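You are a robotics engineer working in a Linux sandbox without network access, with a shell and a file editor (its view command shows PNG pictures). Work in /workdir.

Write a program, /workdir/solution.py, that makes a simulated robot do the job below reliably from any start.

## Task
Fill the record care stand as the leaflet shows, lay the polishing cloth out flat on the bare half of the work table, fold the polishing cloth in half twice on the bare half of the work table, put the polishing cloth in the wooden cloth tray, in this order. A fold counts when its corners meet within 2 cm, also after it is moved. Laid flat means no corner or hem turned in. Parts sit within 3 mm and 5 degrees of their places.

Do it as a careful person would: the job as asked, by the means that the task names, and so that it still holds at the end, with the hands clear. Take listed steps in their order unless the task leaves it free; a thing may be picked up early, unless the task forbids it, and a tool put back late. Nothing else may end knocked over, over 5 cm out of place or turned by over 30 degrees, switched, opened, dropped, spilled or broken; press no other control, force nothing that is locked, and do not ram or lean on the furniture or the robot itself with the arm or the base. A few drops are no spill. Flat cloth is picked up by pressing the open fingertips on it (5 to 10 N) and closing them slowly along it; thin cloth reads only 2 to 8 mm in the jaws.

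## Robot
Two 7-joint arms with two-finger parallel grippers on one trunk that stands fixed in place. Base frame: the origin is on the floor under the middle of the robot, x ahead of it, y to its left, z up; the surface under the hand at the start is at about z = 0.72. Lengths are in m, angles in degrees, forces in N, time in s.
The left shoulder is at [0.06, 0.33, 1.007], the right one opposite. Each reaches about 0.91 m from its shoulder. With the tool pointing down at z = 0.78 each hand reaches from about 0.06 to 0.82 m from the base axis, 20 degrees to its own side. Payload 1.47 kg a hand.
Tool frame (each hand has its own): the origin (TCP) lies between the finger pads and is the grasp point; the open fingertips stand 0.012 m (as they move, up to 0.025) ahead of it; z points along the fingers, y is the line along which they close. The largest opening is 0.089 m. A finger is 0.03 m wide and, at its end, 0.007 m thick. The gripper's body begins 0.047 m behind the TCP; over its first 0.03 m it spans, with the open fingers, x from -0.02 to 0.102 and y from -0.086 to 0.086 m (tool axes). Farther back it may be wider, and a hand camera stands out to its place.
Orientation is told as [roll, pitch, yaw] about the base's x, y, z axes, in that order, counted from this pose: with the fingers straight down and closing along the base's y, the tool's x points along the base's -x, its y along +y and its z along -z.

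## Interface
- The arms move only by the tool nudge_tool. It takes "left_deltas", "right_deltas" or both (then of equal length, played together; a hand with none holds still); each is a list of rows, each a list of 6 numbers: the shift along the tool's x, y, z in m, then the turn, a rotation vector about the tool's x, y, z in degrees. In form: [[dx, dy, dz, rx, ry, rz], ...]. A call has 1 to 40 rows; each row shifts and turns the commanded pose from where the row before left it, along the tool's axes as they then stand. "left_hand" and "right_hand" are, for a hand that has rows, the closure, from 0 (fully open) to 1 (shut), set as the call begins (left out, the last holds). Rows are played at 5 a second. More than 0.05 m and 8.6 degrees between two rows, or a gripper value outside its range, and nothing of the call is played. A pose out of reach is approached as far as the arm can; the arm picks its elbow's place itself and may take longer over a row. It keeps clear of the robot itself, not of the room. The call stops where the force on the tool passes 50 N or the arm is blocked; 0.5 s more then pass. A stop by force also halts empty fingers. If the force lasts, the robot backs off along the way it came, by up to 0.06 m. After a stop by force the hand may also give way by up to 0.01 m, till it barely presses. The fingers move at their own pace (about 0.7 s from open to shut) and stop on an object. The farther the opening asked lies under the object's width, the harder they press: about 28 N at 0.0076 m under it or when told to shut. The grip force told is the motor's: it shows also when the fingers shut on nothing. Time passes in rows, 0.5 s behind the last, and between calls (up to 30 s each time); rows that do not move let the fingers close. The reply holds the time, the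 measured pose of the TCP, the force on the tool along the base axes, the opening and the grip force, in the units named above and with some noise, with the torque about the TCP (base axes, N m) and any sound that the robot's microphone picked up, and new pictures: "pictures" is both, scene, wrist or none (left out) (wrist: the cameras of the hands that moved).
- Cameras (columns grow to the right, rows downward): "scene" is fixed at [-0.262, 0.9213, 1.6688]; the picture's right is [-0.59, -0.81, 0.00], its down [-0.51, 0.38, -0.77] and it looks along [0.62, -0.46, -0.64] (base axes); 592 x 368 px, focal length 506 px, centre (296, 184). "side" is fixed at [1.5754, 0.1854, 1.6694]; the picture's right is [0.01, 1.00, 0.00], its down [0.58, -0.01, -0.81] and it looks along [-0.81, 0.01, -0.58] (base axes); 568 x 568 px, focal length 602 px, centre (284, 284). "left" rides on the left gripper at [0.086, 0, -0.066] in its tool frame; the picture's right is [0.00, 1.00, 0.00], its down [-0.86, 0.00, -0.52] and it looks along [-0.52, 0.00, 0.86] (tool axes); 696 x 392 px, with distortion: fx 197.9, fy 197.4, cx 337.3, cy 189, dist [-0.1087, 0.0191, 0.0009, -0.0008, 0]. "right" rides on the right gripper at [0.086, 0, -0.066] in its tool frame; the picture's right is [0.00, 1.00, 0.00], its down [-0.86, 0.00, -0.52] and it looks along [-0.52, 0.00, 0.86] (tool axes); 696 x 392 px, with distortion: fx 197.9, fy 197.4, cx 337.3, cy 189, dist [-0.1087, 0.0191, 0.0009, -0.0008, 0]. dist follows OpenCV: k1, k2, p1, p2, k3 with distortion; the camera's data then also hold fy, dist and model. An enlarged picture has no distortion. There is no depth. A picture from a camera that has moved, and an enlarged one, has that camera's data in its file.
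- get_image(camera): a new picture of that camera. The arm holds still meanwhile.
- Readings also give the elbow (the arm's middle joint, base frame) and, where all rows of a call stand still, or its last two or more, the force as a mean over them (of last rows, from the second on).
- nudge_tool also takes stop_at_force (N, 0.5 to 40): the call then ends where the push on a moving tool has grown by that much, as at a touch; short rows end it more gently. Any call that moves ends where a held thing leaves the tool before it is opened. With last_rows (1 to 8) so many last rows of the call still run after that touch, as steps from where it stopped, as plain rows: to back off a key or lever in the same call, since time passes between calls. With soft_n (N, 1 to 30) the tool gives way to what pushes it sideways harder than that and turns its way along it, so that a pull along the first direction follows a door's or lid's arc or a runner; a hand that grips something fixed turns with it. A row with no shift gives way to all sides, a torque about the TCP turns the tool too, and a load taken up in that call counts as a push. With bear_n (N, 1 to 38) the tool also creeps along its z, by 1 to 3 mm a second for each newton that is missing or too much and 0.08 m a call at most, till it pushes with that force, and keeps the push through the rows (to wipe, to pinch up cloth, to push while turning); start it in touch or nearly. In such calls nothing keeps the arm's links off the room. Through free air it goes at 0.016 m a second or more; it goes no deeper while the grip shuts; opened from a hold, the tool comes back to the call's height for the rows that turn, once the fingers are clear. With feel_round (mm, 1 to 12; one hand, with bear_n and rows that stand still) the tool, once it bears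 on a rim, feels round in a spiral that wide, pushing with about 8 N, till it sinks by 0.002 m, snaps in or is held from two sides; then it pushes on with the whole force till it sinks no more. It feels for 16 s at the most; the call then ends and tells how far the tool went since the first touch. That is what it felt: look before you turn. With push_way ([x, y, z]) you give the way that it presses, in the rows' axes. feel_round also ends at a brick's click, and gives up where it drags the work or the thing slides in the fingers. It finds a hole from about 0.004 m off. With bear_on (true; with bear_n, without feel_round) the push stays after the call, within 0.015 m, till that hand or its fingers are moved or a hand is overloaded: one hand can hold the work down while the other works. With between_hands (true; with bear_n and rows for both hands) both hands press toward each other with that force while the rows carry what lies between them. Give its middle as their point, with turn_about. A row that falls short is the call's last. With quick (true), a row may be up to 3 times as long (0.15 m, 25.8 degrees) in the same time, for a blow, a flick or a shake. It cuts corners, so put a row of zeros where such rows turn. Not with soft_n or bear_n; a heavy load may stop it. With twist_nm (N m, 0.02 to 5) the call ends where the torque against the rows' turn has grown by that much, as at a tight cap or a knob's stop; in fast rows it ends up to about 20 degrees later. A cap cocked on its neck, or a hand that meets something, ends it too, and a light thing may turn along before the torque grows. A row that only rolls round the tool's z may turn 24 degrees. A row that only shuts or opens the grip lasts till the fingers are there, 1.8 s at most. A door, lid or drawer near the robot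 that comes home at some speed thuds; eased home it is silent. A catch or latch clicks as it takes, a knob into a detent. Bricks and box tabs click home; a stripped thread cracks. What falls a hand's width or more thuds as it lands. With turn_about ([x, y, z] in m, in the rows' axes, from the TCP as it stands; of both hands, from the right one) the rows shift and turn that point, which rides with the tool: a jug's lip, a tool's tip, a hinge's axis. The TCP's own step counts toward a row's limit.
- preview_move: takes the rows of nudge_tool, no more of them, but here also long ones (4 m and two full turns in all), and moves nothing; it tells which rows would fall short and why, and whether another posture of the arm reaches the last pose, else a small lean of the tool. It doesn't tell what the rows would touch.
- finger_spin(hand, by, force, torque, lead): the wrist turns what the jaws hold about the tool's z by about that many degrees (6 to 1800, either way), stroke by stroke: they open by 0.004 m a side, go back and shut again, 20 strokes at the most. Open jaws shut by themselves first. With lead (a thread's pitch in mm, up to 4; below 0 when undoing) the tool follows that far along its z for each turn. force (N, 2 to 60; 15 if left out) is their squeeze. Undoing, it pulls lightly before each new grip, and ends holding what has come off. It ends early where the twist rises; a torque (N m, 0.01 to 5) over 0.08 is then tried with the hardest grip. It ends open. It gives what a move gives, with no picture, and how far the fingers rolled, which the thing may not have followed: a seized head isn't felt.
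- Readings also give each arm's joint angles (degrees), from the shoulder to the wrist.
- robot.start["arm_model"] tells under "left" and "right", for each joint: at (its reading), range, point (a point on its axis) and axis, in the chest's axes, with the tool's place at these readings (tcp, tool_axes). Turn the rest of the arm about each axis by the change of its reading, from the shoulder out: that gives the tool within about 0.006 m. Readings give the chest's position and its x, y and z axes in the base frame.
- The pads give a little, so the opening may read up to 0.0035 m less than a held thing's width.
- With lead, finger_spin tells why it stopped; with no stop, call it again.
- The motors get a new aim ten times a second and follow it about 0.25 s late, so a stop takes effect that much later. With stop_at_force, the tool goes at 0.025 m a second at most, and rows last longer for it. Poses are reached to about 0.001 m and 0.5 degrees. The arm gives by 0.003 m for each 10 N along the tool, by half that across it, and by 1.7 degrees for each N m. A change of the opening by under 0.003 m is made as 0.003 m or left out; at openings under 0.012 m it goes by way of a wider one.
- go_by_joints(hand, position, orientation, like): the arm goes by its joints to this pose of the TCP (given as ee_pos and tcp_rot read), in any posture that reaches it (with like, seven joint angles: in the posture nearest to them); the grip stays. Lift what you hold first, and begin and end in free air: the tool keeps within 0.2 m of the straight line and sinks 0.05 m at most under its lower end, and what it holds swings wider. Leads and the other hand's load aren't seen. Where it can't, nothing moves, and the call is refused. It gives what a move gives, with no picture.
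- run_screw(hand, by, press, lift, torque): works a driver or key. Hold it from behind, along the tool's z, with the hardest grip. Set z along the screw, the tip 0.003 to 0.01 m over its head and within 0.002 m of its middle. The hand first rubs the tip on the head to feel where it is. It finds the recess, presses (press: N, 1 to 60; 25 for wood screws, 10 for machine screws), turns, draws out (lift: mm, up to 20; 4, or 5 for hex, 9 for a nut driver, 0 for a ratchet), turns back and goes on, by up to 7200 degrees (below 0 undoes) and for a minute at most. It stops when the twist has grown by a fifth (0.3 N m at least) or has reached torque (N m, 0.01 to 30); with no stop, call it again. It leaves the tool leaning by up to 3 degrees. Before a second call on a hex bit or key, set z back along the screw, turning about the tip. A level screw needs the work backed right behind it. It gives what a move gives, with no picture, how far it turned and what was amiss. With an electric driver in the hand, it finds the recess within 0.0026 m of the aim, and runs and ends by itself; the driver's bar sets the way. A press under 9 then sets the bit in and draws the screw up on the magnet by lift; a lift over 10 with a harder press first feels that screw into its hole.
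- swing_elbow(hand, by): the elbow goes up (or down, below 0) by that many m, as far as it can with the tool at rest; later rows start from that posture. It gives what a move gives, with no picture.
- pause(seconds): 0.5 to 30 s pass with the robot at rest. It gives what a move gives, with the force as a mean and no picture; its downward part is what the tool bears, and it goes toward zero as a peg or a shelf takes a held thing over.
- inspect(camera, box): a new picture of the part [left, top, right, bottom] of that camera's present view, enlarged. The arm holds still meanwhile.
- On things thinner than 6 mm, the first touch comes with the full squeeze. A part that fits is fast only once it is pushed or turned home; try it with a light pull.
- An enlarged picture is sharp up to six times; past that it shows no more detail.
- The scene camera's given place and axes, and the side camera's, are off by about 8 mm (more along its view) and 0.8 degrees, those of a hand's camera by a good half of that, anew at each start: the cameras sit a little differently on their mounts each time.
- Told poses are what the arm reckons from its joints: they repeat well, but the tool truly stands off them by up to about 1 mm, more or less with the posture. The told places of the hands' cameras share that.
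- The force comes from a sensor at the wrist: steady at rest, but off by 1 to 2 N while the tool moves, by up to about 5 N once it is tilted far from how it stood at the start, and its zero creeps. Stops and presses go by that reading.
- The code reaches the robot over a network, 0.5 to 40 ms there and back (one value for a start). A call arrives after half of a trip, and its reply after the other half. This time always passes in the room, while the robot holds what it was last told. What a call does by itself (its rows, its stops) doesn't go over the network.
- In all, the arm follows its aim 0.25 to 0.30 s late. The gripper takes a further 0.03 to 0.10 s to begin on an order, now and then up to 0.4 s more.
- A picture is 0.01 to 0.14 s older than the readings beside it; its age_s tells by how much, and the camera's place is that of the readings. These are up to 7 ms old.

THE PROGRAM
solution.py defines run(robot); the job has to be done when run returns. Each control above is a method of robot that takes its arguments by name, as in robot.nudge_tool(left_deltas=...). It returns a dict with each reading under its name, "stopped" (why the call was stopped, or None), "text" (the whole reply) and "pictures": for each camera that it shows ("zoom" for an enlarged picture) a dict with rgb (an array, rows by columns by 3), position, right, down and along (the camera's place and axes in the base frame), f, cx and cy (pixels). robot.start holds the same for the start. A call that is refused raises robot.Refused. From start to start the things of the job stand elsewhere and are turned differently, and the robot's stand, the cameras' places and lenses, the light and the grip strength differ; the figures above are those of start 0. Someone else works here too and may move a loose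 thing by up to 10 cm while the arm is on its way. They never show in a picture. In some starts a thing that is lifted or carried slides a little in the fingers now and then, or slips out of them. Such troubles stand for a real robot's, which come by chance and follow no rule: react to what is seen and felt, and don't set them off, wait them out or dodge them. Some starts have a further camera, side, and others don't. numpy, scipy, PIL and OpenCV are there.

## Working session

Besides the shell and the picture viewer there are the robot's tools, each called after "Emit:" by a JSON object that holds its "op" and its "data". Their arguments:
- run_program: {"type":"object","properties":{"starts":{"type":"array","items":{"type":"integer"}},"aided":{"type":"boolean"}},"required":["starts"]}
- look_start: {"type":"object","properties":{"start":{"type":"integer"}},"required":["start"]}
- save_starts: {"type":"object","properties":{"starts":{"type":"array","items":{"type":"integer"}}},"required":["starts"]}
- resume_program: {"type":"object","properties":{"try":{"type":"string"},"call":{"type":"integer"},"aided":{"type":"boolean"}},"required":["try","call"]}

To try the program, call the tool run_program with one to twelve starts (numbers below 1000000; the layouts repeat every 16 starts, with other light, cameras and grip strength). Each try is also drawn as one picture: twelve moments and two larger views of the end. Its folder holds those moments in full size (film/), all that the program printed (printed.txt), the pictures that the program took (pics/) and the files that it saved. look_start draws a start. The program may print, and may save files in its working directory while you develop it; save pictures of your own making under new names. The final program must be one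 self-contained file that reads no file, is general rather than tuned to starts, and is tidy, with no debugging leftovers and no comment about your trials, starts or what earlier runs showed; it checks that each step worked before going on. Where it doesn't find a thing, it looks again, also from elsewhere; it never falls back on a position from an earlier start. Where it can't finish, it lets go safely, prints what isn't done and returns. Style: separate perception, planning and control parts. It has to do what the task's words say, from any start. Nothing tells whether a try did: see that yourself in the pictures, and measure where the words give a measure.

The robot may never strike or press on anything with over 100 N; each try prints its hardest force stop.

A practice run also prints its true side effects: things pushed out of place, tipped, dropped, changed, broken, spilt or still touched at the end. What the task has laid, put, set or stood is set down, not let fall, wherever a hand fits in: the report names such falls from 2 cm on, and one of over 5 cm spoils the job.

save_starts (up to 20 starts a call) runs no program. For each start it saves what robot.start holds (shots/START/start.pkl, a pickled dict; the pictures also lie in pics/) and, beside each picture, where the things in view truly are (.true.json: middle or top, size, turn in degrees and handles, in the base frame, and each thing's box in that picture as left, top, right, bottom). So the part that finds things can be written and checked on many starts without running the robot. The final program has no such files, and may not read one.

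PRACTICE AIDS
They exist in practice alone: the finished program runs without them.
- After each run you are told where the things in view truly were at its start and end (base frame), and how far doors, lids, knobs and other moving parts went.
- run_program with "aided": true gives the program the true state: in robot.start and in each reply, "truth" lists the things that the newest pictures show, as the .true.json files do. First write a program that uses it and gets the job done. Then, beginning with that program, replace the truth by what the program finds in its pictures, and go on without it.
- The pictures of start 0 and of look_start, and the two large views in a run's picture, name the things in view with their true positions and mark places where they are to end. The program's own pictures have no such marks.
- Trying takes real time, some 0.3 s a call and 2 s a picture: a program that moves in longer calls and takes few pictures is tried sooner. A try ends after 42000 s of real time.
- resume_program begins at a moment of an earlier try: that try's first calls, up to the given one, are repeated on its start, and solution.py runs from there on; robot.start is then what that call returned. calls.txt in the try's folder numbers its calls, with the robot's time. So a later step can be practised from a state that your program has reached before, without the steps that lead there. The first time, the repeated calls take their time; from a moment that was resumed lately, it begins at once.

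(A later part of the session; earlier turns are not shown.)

View /workdir/v/a.png

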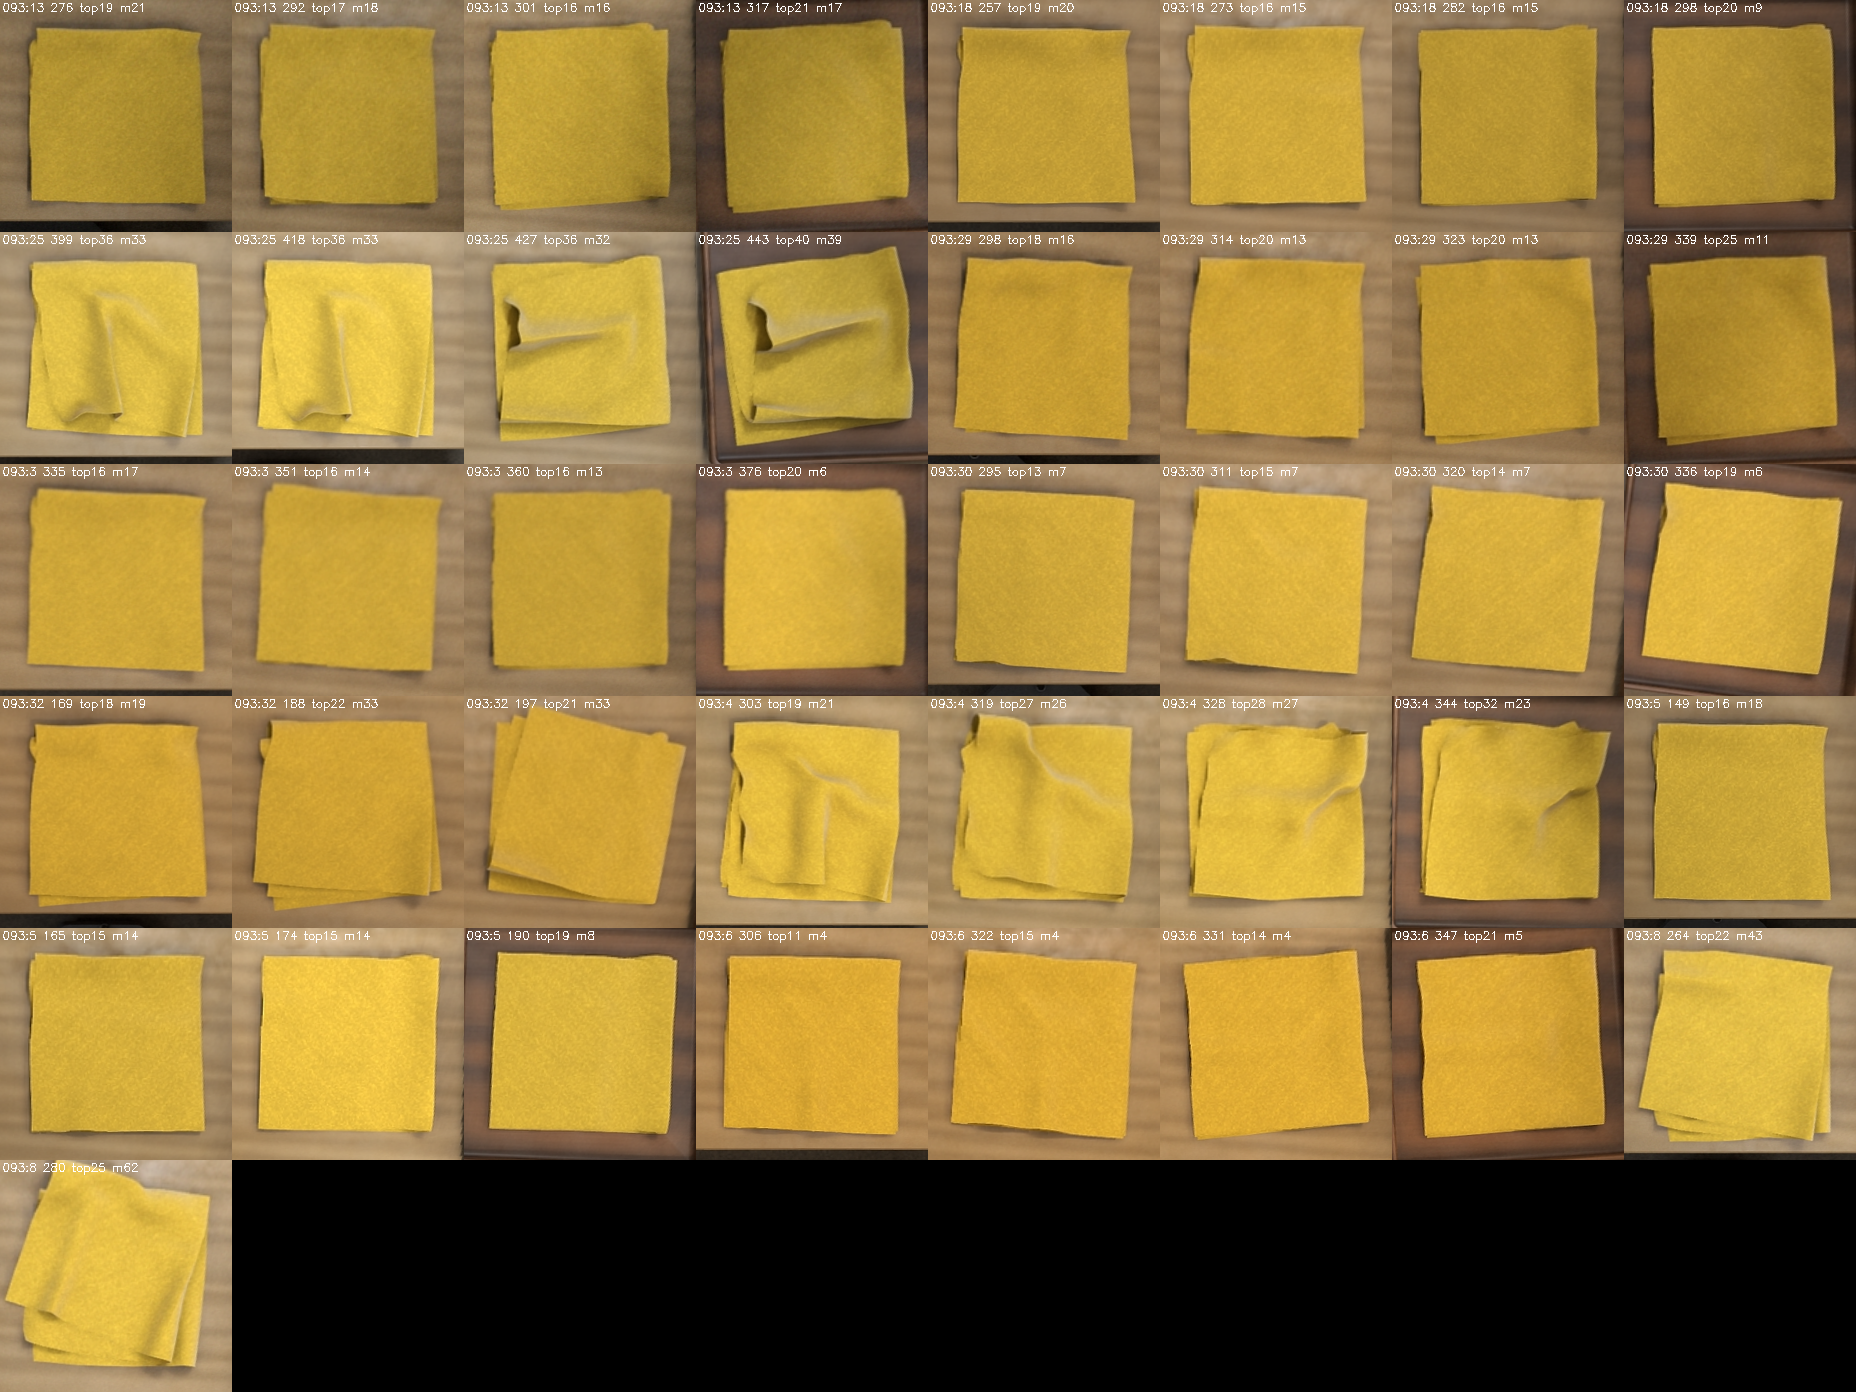

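```bash
cd /workdir; for s in 32 ; do echo == $s; sed -n '/> fold_second/,/> loosen/p' runs/093_start$s/log.txt | cut -c1-250; done
```

```text
== 32
261.0 > fold_second
269.8 #140 nudge 40 {'left_hand': 0.48, 'right_hand': 0.48} l [541.2 261.6 789.6] [ -0.2   0.4 -86.9] gap 45.9 g0 F[-0.5  0.5 -0.6] r [550.    0.3 777.5] [ 0.   0.  93.2] gap 46.5 g0 F[-0.4 -0.2 -0.3] 
270.6 #141 nudge 1  l [541.2 261.6 789.7] [ -0.2   0.3 -87. ] gap 45.9 g0 F[-0.5  0.7 -0.4] r [550.7   0.5 777.6] [ 0.   0.  93.1] gap 46.5 g0 F[ 0.   0.3 -0.2] 
270.6 #142 look left
270.6   DISAGREE 0.0 cm2
272.8 #143 nudge 8  l [543.6 190.7 783.8] [  0.2   0.1 -87. ] gap 45.9 g0 F[ 0.2  0.7 -0.6] r [548.1  70.4 772.7] [ 0.   0.1 93.1] gap 46.5 g0 F[ 0.  -0.4 -0.1] 
274.5 #144 nudge 6  l [541.6 191.4 758. ] [ -0.1  -0.4 -86.4] gap 45.9 g0 F[-0.3  0.8 -0.4] r [549.   71.8 747.6] [ 0.   0.  93.1] gap 46.5 g0 F[-0.1  0.2 -0.1] 
276.2 #145 nudge 2 {'bear_n': 15} r [551.3  74.3 744.3] [-0.5 -0.4 93.2] gap 45.9 g3 F[ 0.1 -0.4 11.6] 
277.9 #146 nudge 3 {'right_hand': 0.57, 'bear_n': 15} r [552.2  74.9 745.4] [-0.5 -0.4 93.2] gap 37.2 g2 F[-0.6 -0.2 14.4] 
279.3 #147 nudge 3 {'right_hand': 0.66, 'bear_n': 15} r [553.3  74.6 746.3] [-0.4 -0.5 93.1] gap 26.7 g2 F[ 1.1 -1.  15.6] 
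280.6 #148 nudge 3 {'right_hand': 0.75, 'bear_n': 15} r [552.5  74.9 746.4] [-0.3 -0.4 93.1] gap 20.4 g2 F[-0.8 -0.9 15.5] 
281.8 #149 nudge 3 {'right_hand': 1.0, 'bear_n': 15} r [552.9  74.6 746. ] [ 0.2 -0.5 93.2] gap 3.9 g10 F[ 0.2 -0.4 14.6] 
281.8   GAPS ridge [(45.9, 0), (3.9, 10)] 
283.7 #150 nudge 7 {'left_hand': 0.19} l [542.6 190.8 767.3] [ -0.2   0.3 -86.9] gap 72.0 g0 F[-0.2 -0.1 -1. ] r [550.1  72.  764.7] [ 0.6  0.1 93.2] gap 3.3 g8 F[ 0.1 -0.2 -0.3] 
283.7 #151 look left
283.7   TENT LEN 299 line [175.2 -40.1   0. ]
283.7   TRUE [[15, 4, 1], [322, 24, 3], [332, 22, 1], [22, 6, 2]] open 0.48 top 36 sides [  7. 308.  10. 310.] MEET 318
285.5 #152 nudge 6  l [542.2 190.4 742.3] [  0.2   0.1 -86.9] gap 72.0 g0 F[-0.2  0.1 -0.8] 
287.2 #153 nudge 2 {'bear_n': 10} l [545.  189.1 739.5] [  0.6  -0.1 -87. ] gap 72.3 g3 F[-0.3 -0.2  9.1] 
288.5 #154 nudge 3 {'left_hand': 0.28, 'bear_n': 10} l [546.2 189.3 741.9] [  0.8  -0.2 -87. ] gap 63.9 g2 F[0.  0.3 9.4] 
289.7 #155 nudge 3 {'left_hand': 0.37, 'bear_n': 10} l [546.1 189.4 743.7] [  1.1   0.  -87. ] gap 54.0 g4 F[ 0.3  0.7 11.4] 
290.8 #156 nudge 3 {'left_hand': 0.46, 'bear_n': 10} l [546.6 189.6 745.1] [  1.2  -0.3 -87.1] gap 45.3 g2 F[1.1 0.3 9.5] 
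292.0 #157 nudge 3 {'left_hand': 0.55, 'bear_n': 10} l [545.8 189.  745.9] [  1.2   0.  -87.1] gap 38.1 g1 F[ 0.2  0.5 10. ] 
293.1 #158 nudge 3 {'left_hand': 0.64, 'bear_n': 10} l [546.  189.1 746.7] [  1.   -0.3 -87.1] gap 28.8 g2 F[ 0.6  0.8 10.3] 
294.3 #159 nudge 3 {'left_hand': 0.73, 'bear_n': 10} l [545.2 189.1 747.1] [  0.3  -0.2 -87.2] gap 21.9 g1 F[ 0.7 -0.6  8.6] 
295.4 #160 nudge 3 {'left_hand': 1.0, 'bear_n': 10} l [544.5 189.5 746.6] [  0.2   0.  -86.9] gap 3.9 g5 F[-1.6  0.6 10.2] 
295.4 #161 look left
295.4   GAPS pinched [(3.9, 5), (3.3, 7)] LEN 246
295.4 #162 look left
295.4   TRUE [[49, 32, 1], [292, 39, 2], [308, 38, 1], [53, 29, 1]] open 0.41 top 36 sides [  5. 243.  16. 255.] MEET 259
299.5 #163 nudge 17  l [328.3 146.9 889.3] [ -0.4   0.  -90.2] gap 3.6 g3 F[-0.1  0.6 -0.8] r [329.4  28.2 910.4] [ 0.2  0.  89.8] gap 2.7 g8 F[ 0.   0.2 -0.2] 
303.4 #164 nudge 17  l [519.7 143.8 749.1] [ -0.2  -0.1 -90.2] gap 4.5 g6 F[-0.8  0.7  1.3] r [520.2  27.9 765.4] [-0.3 -0.1 89.8] gap 2.7 g8 F[-0.1  0.1 -0.2] 
304.6 #165 nudge 2 {'left_hand': 0.8, 'right_hand': 0.8} l [519.7 143.8 748.8] [ -0.2  -0.1 -90.2] gap 18.3 g0 F[0.3 0.5 0.4] r [520.1  27.8 765.4] [-0.3 -0.1 89.8] gap 18.0 g0 F[-0.1 -0.1 -0.2] 
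306.6 #166 nudge 7  l [519.1 144.2 815.9] [  0.1  -0.2 -89.7] gap 18.3 g0 F[-0.4  0.2 -0.5] r [519.7  27.7 816.9] [ 0.2  0.1 90.3] gap 18.0 g0 F[0.  0.1 0. ] 
308.5 #167 nudge 7  l [520.  225.9 856.2] [  0.3   0.3 -90.3] gap 18.3 g0 F[-0.4  0.7 -0.6] r [519.3 -54.  855.4] [ 0.   0.  89.8] gap 18.0 g0 F[ 0.   0.1 -0.2] 
317.1 #168 nudge 40 {'left_hand': 1.0} l [ 529.9  182.1 1078.9] [-0.1 -2.9  0.2] gap 0.0 g19 F[-0.3  1.  -0.8] r [ 359.3 -360.5 1049.3] [  0.2  -0.1 -50. ] gap 18.0 g0 F[0.2 0.1 0.1] 
317.1 #169 look left
317.1   SEEN f2 area 0.25 [ 93.9 -82.7] 1.6 sides [-5. -3. -3. -3.] [0. 4. 1. 5.] corners [-0.  5.  7.  6.] excess [4.4 0.9]
317.1   TRUE [[19, -5, 3], [26, -16, 1], [7, -14, 1], [21, -8, 3]] open 0.27 top 18 sides [ 4. 13. 19. 15.] MEET 19
317.1 #170 look left
317.1 > settle
320.8 #171 nudge 14  l [ 340.6  580.2 1050. ] [-0.3  0.  80. ] gap 0.0 g20 F[-0.3  0.6 -0.6] 
324.8 #172 nudge 17 {'right_hand': 0.62} r [537.2 100.8 780.9] [ -4.3   0.2 -88.3] gap 33.9 g0 F[ 0.   0.  -0.2] 
324.8 #173 look right
324.8   DISAGREE 0.0 cm2
325.6 #174 nudge 1  r [538.1 100.9 777. ] [ -3.8   0.  -88.3] gap 33.9 g0 F[ 0.  -0.1  0.2] 
327.4 #175 nudge 6  r [537.5 100.5 751.1] [ -3.8  -0.1 -88.3] gap 33.9 g0 F[-0.1  0.   0.1] 
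328.3 #176 nudge 2 {'bear_n': 5} r [537.8 100.4 746.7] [ -3.8   0.  -88.3] gap 33.9 g0 F[ 0.  -0.1  0.4] 
329.4 #177 nudge 2 {'bear_n': 5} r [538.2 100.7 746.1] [ -4.1   0.  -88.4] gap 33.9 g0 F[ 0.1 -0.4  4.7] 
330.5 #178 nudge 2 {'right_hand': 0.75, 'bear_n': 5} r [538.4 100.9 746.4] [ -4.1   0.1 -88.4] gap 22.8 g1 F[ 0.7 -0.2  4.4] 
331.6 #179 nudge 2 {'right_hand': 1.0, 'bear_n': 5} r [537.7 101.4 746.2] [ -4.2   0.  -88.4] gap 0.0 g22 F[-1.3 -0.2  5.5] 
331.6   GAPS taken [(0.0, 20), (0.0, 22)] 
331.6 #180 look right
331.6   TRUE [[37, 4, 4], [29, -16, 1], [10, -15, 1], [24, -9, 6]] open 0.27 top 24 sides [18. 22. 19. 16.] MEET 33
333.2 #181 nudge 2 {'right_hand': 0.62} r [537.3 101.7 747.8] [ -4.2  -0.1 -88.4] gap 33.9 g0 F[-1.   0.1  2.5] 
335.0 #182 nudge 6  r [535.7  99.6 823.3] [  0.1   0.1 -88.5] gap 33.9 g0 F[ 0.1 -0.2  0.2] 
335.0 < SETBACK settle the fingers haven't taken the crease
336.0 #183 nudge 2  l [ 339.9  580.1 1049.8] [ 0.2 -0.2 79.9] gap 0.0 g20 F[ 0.   0.7 -0.6] 
339.9 #184 nudge 17  r [ 359.4 -358.9 1051.1] [ -0.3  -0.1 -50.1] gap 33.9 g0 F[-0.1  0.1  0. ] 
340.9 #185 nudge 2  r [ 360.1 -360.  1050.1] [  0.2   0.1 -50.1] gap 33.9 g0 F[0.  0.1 0. ] 
341.9 #186 nudge 2  l [ 339.9  579.8 1049.8] [-0.1  0.4 79.9] gap 0.0 g19 F[-0.5  0.2 -0.3] 
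345.2 #187 nudge 14 {'left_hand': 1.0} l [ 531.6  181.6 1077.5] [ 0.2 -3.   0.1] gap 0.0 g20 F[-0.4  0.8 -0.5] r [ 360.2 -360.  1050.2] [  0.2   0.1 -50.1] gap 33.9 g0 F[0.  0.  0.1] 
345.2 #188 look left
345.2   SEEN f2 area 0.27 [109.9 -82.4] 3.5 sides [ -7.  -3.  -8. -11.] [-1.  3. -1.  4.] corners [ 2.  5. 10.  6.] excess [9.  6.4]
345.2   TRUE [[46, 2, 4], [38, -18, 1], [19, -17, 1], [33, -11, 6]] open 0.28 top 22 sides [18. 22. 19. 16.] MEET 33
345.2 #189 look left
345.2 > shift
352.0 #190 nudge 29 {'left_hand': 0.1} l [480.4  99.1 770.2] [   0.1    0.2 -176.7] gap 80.1 g0 F[-0.6  0.6 -0.4] 
352.7 #191 nudge 1  l [479.1  98.4 765.1] [  -0.2   -0.2 -176.2] gap 80.1 g0 F[ 0.3  0.8 -0.2] 
354.5 #192 nudge 6  l [479.8  99.4 739.1] [   0.1    0.2 -176.7] gap 80.1 g0 F[ 0.   0.6 -0.3] 
355.4 #193 nudge 2 {'bear_n': 5} l [480.4  98.6 738.2] [  -0.1    0.2 -176.7] gap 80.7 g2 F[-1.3  1.3  5.1] 
359.4 #194 nudge 17 {'bear_n': 5} l [550.3  49.4 739. ] [-0.4  0.3 82.4] gap 77.7 g2 F[0.  1.8 4.5] 
360.9 #195 nudge 5  l [549.   50.  816.1] [-0.3  0.3 82.4] gap 79.5 g0 F[-0.3  0.3 -1. ] 
364.7 #196 nudge 16 {'left_hand': 1.0} l [ 531.6  181.9 1078.4] [-0.1 -2.9 -0.4] gap 0.0 g20 F[ 0.2  0.  -0.6] r [ 360.1 -359.9 1050.1] [ -0.3  -0.1 -49.6] gap 33.9 g0 F[ 0.   0.1 -0.2] 
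364.7 #197 look left
364.7   SEEN f2 area 0.27 [ 175.8 -128. ] -95.6 sides [ -5.  -3. -10. -13.] [ 1.  0. -0.  2.] corners [3. 4. 7. 5.] excess [8.9 6.9]
364.7   TRUE [[274, -85, 4], [256, -73, 1], [260, -55, 1], [264, -70, 6]] open 0.28 top 21 sides [18. 22. 18. 16.] MEET 33
364.7 #198 look left
364.7 > loosen
```

```bash
cd /workdir && for s in 8 ; do echo == $s; sed -n '/> fold_first/,/> loosen/p' runs/093_start$s/log.txt | sed -n '20,200p' | cut -c1-250; done
```

```text
== 8
360.4 #197 nudge 22 {'left_hand': 1.0} l [ 530.3  147.1 1078.7] [-0.3 -2.8 -0.3] gap 0.0 g21 F[0.4 0.4 0.4] r [ 362.4 -359.6 1050.9] [ -0.1   0.1 -50. ] gap 18.1 g0 F[-0.2  0.   0.2] 
360.4 #198 look left
360.4   SEEN f1 area 0.51 [95.3 -0.2] 0.1 sides [-2. -3. -4. -4.] [ 2. -0.  3.  1.] corners [ 2.  2. -1.  4.] excess [1.8 2.1]
360.4   TRUE [[22, -159, 14], [21, 154, 2], [21, 158, 1], [26, -152, 10]] open 0.5 top 14 sides [  9. 313.   4. 310.] MEET 317
360.4 > shift
366.7 #199 nudge 28 {'left_hand': 0.1} l [465.7 146.8 769.7] [ -0.2  -0.1 179.7] gap 79.7 g0 F[0.2 0.5 0.5] 
367.5 #200 nudge 1  l [465.1 145.9 766.3] [ -0.1  -0.1 179.7] gap 79.7 g0 F[0.1 0.3 0.3] 
369.2 #201 nudge 6  l [464.8 146.1 739.3] [   0.     0.4 -179.8] gap 79.7 g0 F[0.1 0.3 0.7] 
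370.2 #202 nudge 2 {'bear_n': 5} l [465.2 146.2 736.6] [   0.     0.5 -179.8] gap 79.9 g1 F[-0.2  0.5  3. ] 
373.9 #203 nudge 16 {'bear_n': 5} l [545.4 105.5 736.6] [ 0.1  0.7 90.3] gap 80.4 g2 F[-0.6  0.8  5.3] 
375.5 #204 nudge 5  l [544.8 106.3 814.8] [ 0.   0.7 90.2] gap 79.7 g0 F[-0.1  0.5  0.5] 
379.6 #205 nudge 18 {'left_hand': 1.0} l [ 531.   146.5 1078.5] [-0.2 -3.1 -0.5] gap 0.0 g23 F[0.  0.3 0.5] r [ 359.5 -360.  1049.8] [ -0.1   0.1 -50. ] gap 18.1 g0 F[-0.2 -0.1  0.2] 
379.6 #206 look left
379.6   SEEN f1 area 0.50 [176.1 -42.7] -85.4 sides [-3. -3. -4. -3.] [3. 3. 3. 2.] corners [4. 4. 2. 6.] excess [0.2 0.3]
379.6   TRUE [[13, 18, 14], [324, 45, 2], [328, 45, 1], [20, 14, 10]] open 0.51 top 14 sides [  9. 312.   4. 309.] MEET 316
379.6 > shift
383.8 #207 nudge 17 {'left_hand': 0.1} l [544.8 103.9 769.9] [ 0.1 -0.2 94.3] gap 79.7 g0 F[0.  0.6 0.6] 
384.6 #208 nudge 1  l [545.8 103.8 766.1] [ 0.1 -0.2 94.3] gap 79.7 g0 F[0.1 0.4 0.6] 
386.3 #209 nudge 6  l [545.4 103.  738.9] [-0.1  0.5 94.4] gap 79.7 g0 F[-0.1  0.5  0.5] 
387.3 #210 nudge 2 {'bear_n': 5} l [545.5 102.4 736.5] [-0.1  0.5 94.3] gap 79.9 g1 F[-0.3  0.5  2.9] 
388.2 #211 nudge 2 {'bear_n': 5} l [545.3 104.7 736.3] [ 0.   0.5 89.8] gap 79.9 g1 F[0.1 0.  4.1] 
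389.8 #212 nudge 5  l [544.1 105.  813.8] [ 0.   0.5 89.9] gap 79.7 g0 F[ 0.1  0.5 -0.1] 
393.7 #213 nudge 17 {'left_hand': 1.0} l [ 529.2  145.1 1079.6] [ 0.3 -3.3 -0.6] gap 0.0 g23 F[0.  0.3 0.4] r [ 359.8 -360.  1049.7] [ -0.1   0.  -50. ] gap 18.1 g0 F[-0.4  0.2  0.3] 
393.7 #214 look left
393.7   SEEN f1 area 0.50 [175.9 -41.1] -87.6 sides [-2. -2. -3. -3.] [2. 3. 3. 1.] corners [3. 3. 2. 6.] excess [-0.3 -0. ]
393.7   TRUE [[16, 27, 14], [327, 41, 2], [330, 41, 1], [23, 23, 10]] open 0.51 top 14 sides [  9. 311.   3. 308.] MEET 314
393.7 > fold_second
402.5 #215 nudge 40 {'left_hand': 0.48, 'right_hand': 0.48} l [543.9 225.1 789.1] [ -0.2  -0.2 -87.6] gap 45.6 g0 F[-0.1  0.7  0.6] r [547.4 -35.1 779.2] [-0.2  0.  92.2] gap 46.1 g0 F[-0.7  0.   0.1] 
403.2 #216 nudge 1  l [543.9 225.  789.3] [ -0.2  -0.2 -87.7] gap 45.6 g0 F[0.  0.8 0.7] r [547.7 -35.3 779.4] [-0.2  0.1 92.1] gap 46.1 g0 F[-0.2  0.   0.3] 
403.2 #217 look left
403.2   DISAGREE 0.0 cm2
405.5 #218 nudge 8  l [543.6 154.5 783.7] [  0.    0.3 -87.8] gap 45.6 g0 F[-0.1  0.6  0.5] r [547.9  35.1 773.6] [-0.2  0.1 92.1] gap 46.1 g0 F[-0.3 -0.3  0.1] 
407.2 #219 nudge 6  l [543.4 155.2 757. ] [  0.3  -0.3 -88.3] gap 45.6 g0 F[0.1 0.5 0.5] r [547.5  35.3 747.4] [ 0.3 -0.1 92.1] gap 46.1 g0 F[-0.3  0.   0. ] 
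409.1 #220 nudge 2 {'bear_n': 15} r [550.8  38.9 745.5] [-0.3 -0.5 92.3] gap 39.2 g0 F[ 0.7  0.8 10.6] 
410.3 #221 nudge 3 {'right_hand': 0.57, 'bear_n': 15} r [551.9  38.1 745.2] [-0.5 -0.7 92.2] gap 37.9 g3 F[ 0.6 -0.3 14.6] 
411.5 #222 nudge 3 {'right_hand': 0.66, 'bear_n': 15} r [551.9  38.5 746. ] [-0.5 -0.9 92.1] gap 27.6 g1 F[ 1.  -0.5 14.5] 
412.6 #223 nudge 3 {'right_hand': 0.75, 'bear_n': 15} r [551.1  39.  746.4] [-0.2 -0.7 92.1] gap 20.0 g1 F[-0.3 -0.7 15. ] 
413.8 #224 nudge 3 {'right_hand': 1.0, 'bear_n': 15} r [551.6  39.2 746. ] [-0.2 -0.9 92.1] gap 4.1 g8 F[-0.4  0.  14.3] 
413.8   GAPS ridge [(45.6, 0), (4.1, 8)] 
415.7 #225 nudge 7 {'left_hand': 0.19} l [544.3 154.8 767.9] [ -0.1  -0.2 -87.8] gap 71.5 g0 F[0.1 0.5 0.3] r [548.1  36.  765.4] [ 0.5 -0.3 92.1] gap 4.1 g7 F[-0.1  0.1  0.2] 
415.7 #226 look left
415.7   TENT LEN 306 line [175.9 -41.1   0. ]
415.7   TRUE [[20, 13, 14], [324, 23, 2], [328, 23, 1], [27, 9, 10]] open 0.47 top 36 sides [  9. 304.   4. 301.] MEET 308
417.5 #227 nudge 6  l [543.1 155.3 742.2] [  0.1   0.3 -87.8] gap 71.5 g0 F[-0.1  0.2  0.5] 
418.5 #228 nudge 2 {'bear_n': 10} l [544.6 154.9 738.8] [  0.1   0.3 -87.8] gap 72.8 g3 F[-1.6  1.2  8.6] 
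419.6 #229 nudge 3 {'bear_n': 10} l [545.2 155.  738.8] [ -0.2   0.4 -87.8] gap 73.2 g3 F[-1.5  1.1  9.8] 
420.8 #230 nudge 3 {'left_hand': 0.28, 'bear_n': 10} l [547.4 154.4 741. ] [ -0.3   0.3 -87.7] gap 64.4 g4 F[ 0.8  0.7 10.7] 
421.9 #231 nudge 3 {'left_hand': 0.37, 'bear_n': 10} l [546.9 154.  743.3] [  0.    0.4 -87.6] gap 53.2 g3 F[ 0.   0.9 11.1] 
423.1 #232 nudge 3 {'left_hand': 0.46, 'bear_n': 10} l [546.9 153.9 744.6] [ -0.1   0.2 -87.7] gap 45.6 g2 F[2.  0.4 9.6] 
424.2 #233 nudge 3 {'left_hand': 0.55, 'bear_n': 10} l [547.7 153.8 745.4] [ -0.2   0.3 -87.8] gap 37.7 g2 F[ 1.2 -0.4  9.6] 
425.4 #234 nudge 3 {'left_hand': 0.64, 'bear_n': 10} l [546.4 153.4 745.9] [  0.    0.3 -87.7] gap 30.4 g3 F[ 0.  -0.3 10.7] 
426.7 #235 nudge 3 {'left_hand': 0.73, 'bear_n': 10} l [546.2 153.8 746.2] [  0.1   0.2 -87.8] gap 20.9 g2 F[ 0.9 -0.6  8.9] 
428.4 #236 nudge 3 {'left_hand': 1.0, 'bear_n': 10} l [546.2 154.5 745.8] [  0.2   0.3 -87.8] gap 3.2 g6 F[0.7 0.3 8.4] 
428.4 #237 look left
428.4   GAPS pinched [(3.2, 6), (4.1, 8)] LEN 260
428.4 #238 look left
428.4   TRUE [[55, 36, 11], [298, 33, 2], [314, 30, 1], [48, 20, 11]] open 0.42 top 36 sides [ 17. 243.  17. 266.] MEET 266
431.0 #239 nudge 4 {'left_hand': 0.1, 'bear_n': 10} l [546.  154.1 735.9] [ -0.1   0.5 -87.6] gap 81.2 g4 F[-0.7  1.  10. ] 
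432.2 #240 nudge 5  l [540.6 156.2 757.6] [ -0.3   0.  -88.1] gap 79.7 g0 F[0.1 0.5 0.4] r [551.   38.4 757.3] [-0.1 -0.6 92.1] gap 4.1 g8 F[-0.1  0.1  0.5] STOP stopped in row 4 (left hand): the held thing left the tool; 
433.0 #241 nudge 1  l [543.1 154.6 767.5] [  0.1   0.  -88.2] gap 79.7 g0 F[0.  0.5 0.5] r [551.3  39.7 756. ] [-0.1 -0.7 92.1] gap 4.1 g7 F[-0.1  0.   0.3] 
434.7 #242 nudge 6 {'left_hand': 0.19} l [544.3 155.3 768.7] [  0.1   0.  -87.7] gap 71.5 g0 F[-0.2  0.3  0.6] r [552.5  38.6 776. ] [-0.2 -1.2 92.1] gap 4.1 g7 F[-0.4  0.2  0.2] 
434.7 #243 look left
434.7   TENT LEN 301 line [175.9 -41.1   0. ]
434.7   TRUE [[31, 15, 13], [325, 22, 2], [331, 21, 1], [28, 1, 10]] open 0.46 top 47 sides [ 15. 294.   6. 304.] MEET 304
436.5 #244 nudge 6  l [543.1 155.1 741.7] [  0.1   0.  -87.7] gap 71.5 g0 F[-0.1  0.4  0.6] 
437.5 #245 nudge 2 {'bear_n': 14} l [545.2 154.4 739. ] [  0.    0.  -87.7] gap 73.2 g4 F[-2.3  2.  13.3] 
438.6 #246 nudge 3 {'bear_n': 14} l [546.7 154.6 738.5] [ -0.6  -0.1 -87.6] gap 73.6 g5 F[-1.2  1.5 13.6] 
439.8 #247 nudge 3 {'bear_n': 14} l [547.7 154.2 738.2] [ -1.    0.3 -87.8] gap 74.1 g5 F[-0.8  1.  14.5] 
441.0 #248 nudge 3 {'left_hand': 0.28, 'bear_n': 14} l [547.5 153.7 740.4] [ -1.1   0.1 -87.8] gap 65.2 g5 F[-0.6  1.2 14.9] 
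442.1 #249 nudge 3 {'left_hand': 0.37, 'bear_n': 14} l [547.8 153.1 742.3] [ -1.1  -0.1 -87.9] gap 56.8 g4 F[-0.5  0.2 14.5] 
443.5 #250 nudge 3 {'left_hand': 0.46, 'bear_n': 14} l [548.3 153.1 743.8] [ -1.3   0.2 -87.9] gap 48.4 g2 F[ 0.1  1.  14. ] 
445.1 #251 nudge 3 {'left_hand': 0.55, 'bear_n': 14} l [547.5 152.9 744.7] [ -1.3   0.  -88. ] gap 39.6 g1 F[ 0.3  0.  14.3] 
447.0 #252 nudge 3 {'left_hand': 0.64, 'bear_n': 14} l [548.  152.9 745.4] [ -1.6   0.  -88.1] gap 30.8 g1 F[-0.1  0.1 14. ] 
448.2 #253 nudge 3 {'left_hand': 0.73, 'bear_n': 14} l [548.2 152.8 745.9] [ -1.7   0.1 -88.1] gap 21.6 g2 F[-0.4  0.2 14.2] 
449.8 #254 nudge 3 {'left_hand': 1.0, 'bear_n': 14} l [547.9 153.  746.5] [ -1.2  -0.1 -87.8] gap 13.6 g28 F[-0.2  0.2 13.7] 
449.8 #255 look left
449.8   GAPS pinched [(13.6, 28), (4.1, 7)] LEN 235
449.8 #256 look left
449.8   TRUE [[62, 31, 7], [299, 31, 2], [306, 32, 1], [54, 14, 11]] open 0.4 top 47 sides [ 19. 237.   7. 253.] MEET 253
453.9 #257 nudge 17  l [327.1 110.8 888.3] [ -0.9   0.1 -90.4] gap 12.7 g26 F[-0.1  0.4  0.5] r [328.7  -4.1 910.2] [-0.1 -0.1 89.7] gap 4.1 g7 F[-0.2  0.   0. ] 
457.9 #258 nudge 17  l [519.1 107.8 749. ] [  0.    0.  -90.4] gap 12.7 g25 F[-0.6  0.2  2.4] r [518.8  -5.3 765.7] [ 0.1  0.1 89.8] gap 4.1 g7 F[-0.3 -0.1  0.1] 
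463.6 #259 nudge 2 {'left_hand': 0.8, 'right_hand': 0.8} l [519.8 107.8 748.6] [  0.    0.  -90.4] gap 18.1 g0 F[-0.4  0.5  0.8] r [519.   -5.3 765.7] [ 0.1  0.1 89.8] gap 18.1 g0 F[-0.3  0.   0.2] 
465.6 #260 nudge 7  l [519.6 108.2 816.4] [  0.    0.  -90.4] gap 18.1 g0 F[-0.3  0.4  0.4] r [518.6  -5.  816.2] [ 0.1  0.1 89.8] gap 18.1 g0 F[-0.1  0.1  0.4] 
467.5 #261 nudge 7  l [518.8 191.6 855.8] [  0.   0. -90.] gap 18.1 g0 F[0.2 0.5 0.4] r [517.6 -88.8 855.3] [-0.2  0.  89.7] gap 18.1 g0 F[ 0.  -0.1  0.2] 
476.1 #262 nudge 40 {'left_hand': 1.0} l [ 529.3  146.  1078.7] [ 0.1 -3.1 -0.1] gap 0.0 g22 F[0.1 0.6 0.5] r [ 360.9 -360.8 1049.8] [  0.    0.1 -49.8] gap 18.1 g0 F[-0.3  0.3  0.3] 
476.8 #263 nudge 1  l [ 529.3  145.9 1078.8] [ 0.1 -3.2 -0.2] gap 0.0 g23 F[0.2 0.5 0.5] r [ 361.  -360.7 1049.6] [ -0.1   0.2 -49.9] gap 18.1 g0 F[-0.3  0.   0.3] 
476.8 #264 look left
476.8   SEEN f2 area 0.27 [ 99.9 -81.1] -5.5 sides [-15.  -9.  -5.  -8.] [-3.  3. -1.  2.] corners [ 5.  3.  4. 10.] excess [11.9  7.3]
476.8   TRUE [[43, 10, 6], [30, -9, 1], [11, -18, 1], [28, -7, 11]] open 0.28 top 22 sides [23. 24. 21. 23.] MEET 43
476.8 #265 look left
476.8 > settle
480.6 #266 nudge 14  l [ 340.4  580.3 1049.3] [ 0.   0.3 80. ] gap 0.0 g23 F[0.  0.  0.6] 
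484.3 #267 nudge 16 {'right_hand': 0.62} r [543.3  57.5 780.5] [ -4.    0.1 -95.6] gap 34.0 g0 F[-0.4  0.3  0. ] 
484.3 #268 look right
484.3   DISAGREE 0.5 cm2
485.2 #269 nudge 1  r [544.   58.3 777.1] [ -3.9   0.1 -95.6] gap 34.0 g0 F[-0.3  0.4  0.3] 
487.0 #270 nudge 6  r [543.5  57.2 751.3] [ -3.9  -0.2 -95.9] gap 34.0 g0 F[-0.6  0.1  0.4] 
487.9 #271 nudge 2 {'bear_n': 5} r [542.2  57.4 746.6] [ -4.   -0.2 -95.9] gap 34.0 g0 F[-0.4  0.1  0.1] 
488.9 #272 nudge 2 {'bear_n': 5} r [543.5  57.5 745.7] [ -3.8  -0.1 -96. ] gap 34.4 g0 F[-1.9 -2.   6. ] 
490.2 #273 nudge 2 {'right_hand': 0.75, 'bear_n': 5} r [543.3  58.7 746.6] [ -3.6  -0.2 -96. ] gap 20.4 g2 F[-0.8 -0.4  5.7] 
496.0 #274 nudge 2 {'right_hand': 1.0, 'bear_n': 5} r [543.8  58.4 746.3] [ -3.6  -0.4 -96. ] gap 2.0 g6 F[-0.3 -0.3  4.6] 
496.0   GAPS taken [(0.0, 22), (2.0, 6)] 
496.0 #275 look right
496.0   TRUE [[62, 13, 4], [34, -10, 1], [16, -19, 1], [33, -9, 11]] open 0.27 top 33 sides [37. 36. 20. 22.] MEET 56
499.6 #276 nudge 15  r [631.1  56.9 748.4] [ -0.1   0.  -96. ] gap 2.0 g6 F[-0.5  0.2  0.5] 
500.7 #277 nudge 2 {'right_hand': 0.73} r [631.1  56.9 748.5] [ -0.1   0.  -96. ] gap 23.9 g0 F[-0.5  0.1  0.5] 
502.5 #278 nudge 6  r [631.1  57.3 828.5] [ -0.1   0.  -96. ] gap 23.9 g0 F[-0.6  0.  -0.1] 
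506.4 #279 nudge 17 {'left_hand': 1.0} l [ 529.4  145.7 1076.8] [ 0.1 -3.4 -0.2] gap 0.0 g23 F[-0.2  0.3  0.5] r [ 360.2 -360.8 1049.8] [  0.3   0.2 -49.8] gap 23.9 g0 F[0.  0.  0.1] 
506.4 #280 look left
506.4   SEEN f2 area 0.28 [173.2 -75.5] -4.9 sides [ -6.  -3. -20. -17.] [ 1.  1. -1.  2.] corners [ 5.  1.  9. 10.] excess [16.5  8.2]
506.4   TRUE [[152, 26, 3], [116, 7, 1], [96, 0, 1], [114, 7, 12]] open 0.29 top 25 sides [43. 41. 21. 22.] MEET 62
506.4 #281 look left
506.4 > loosen
```

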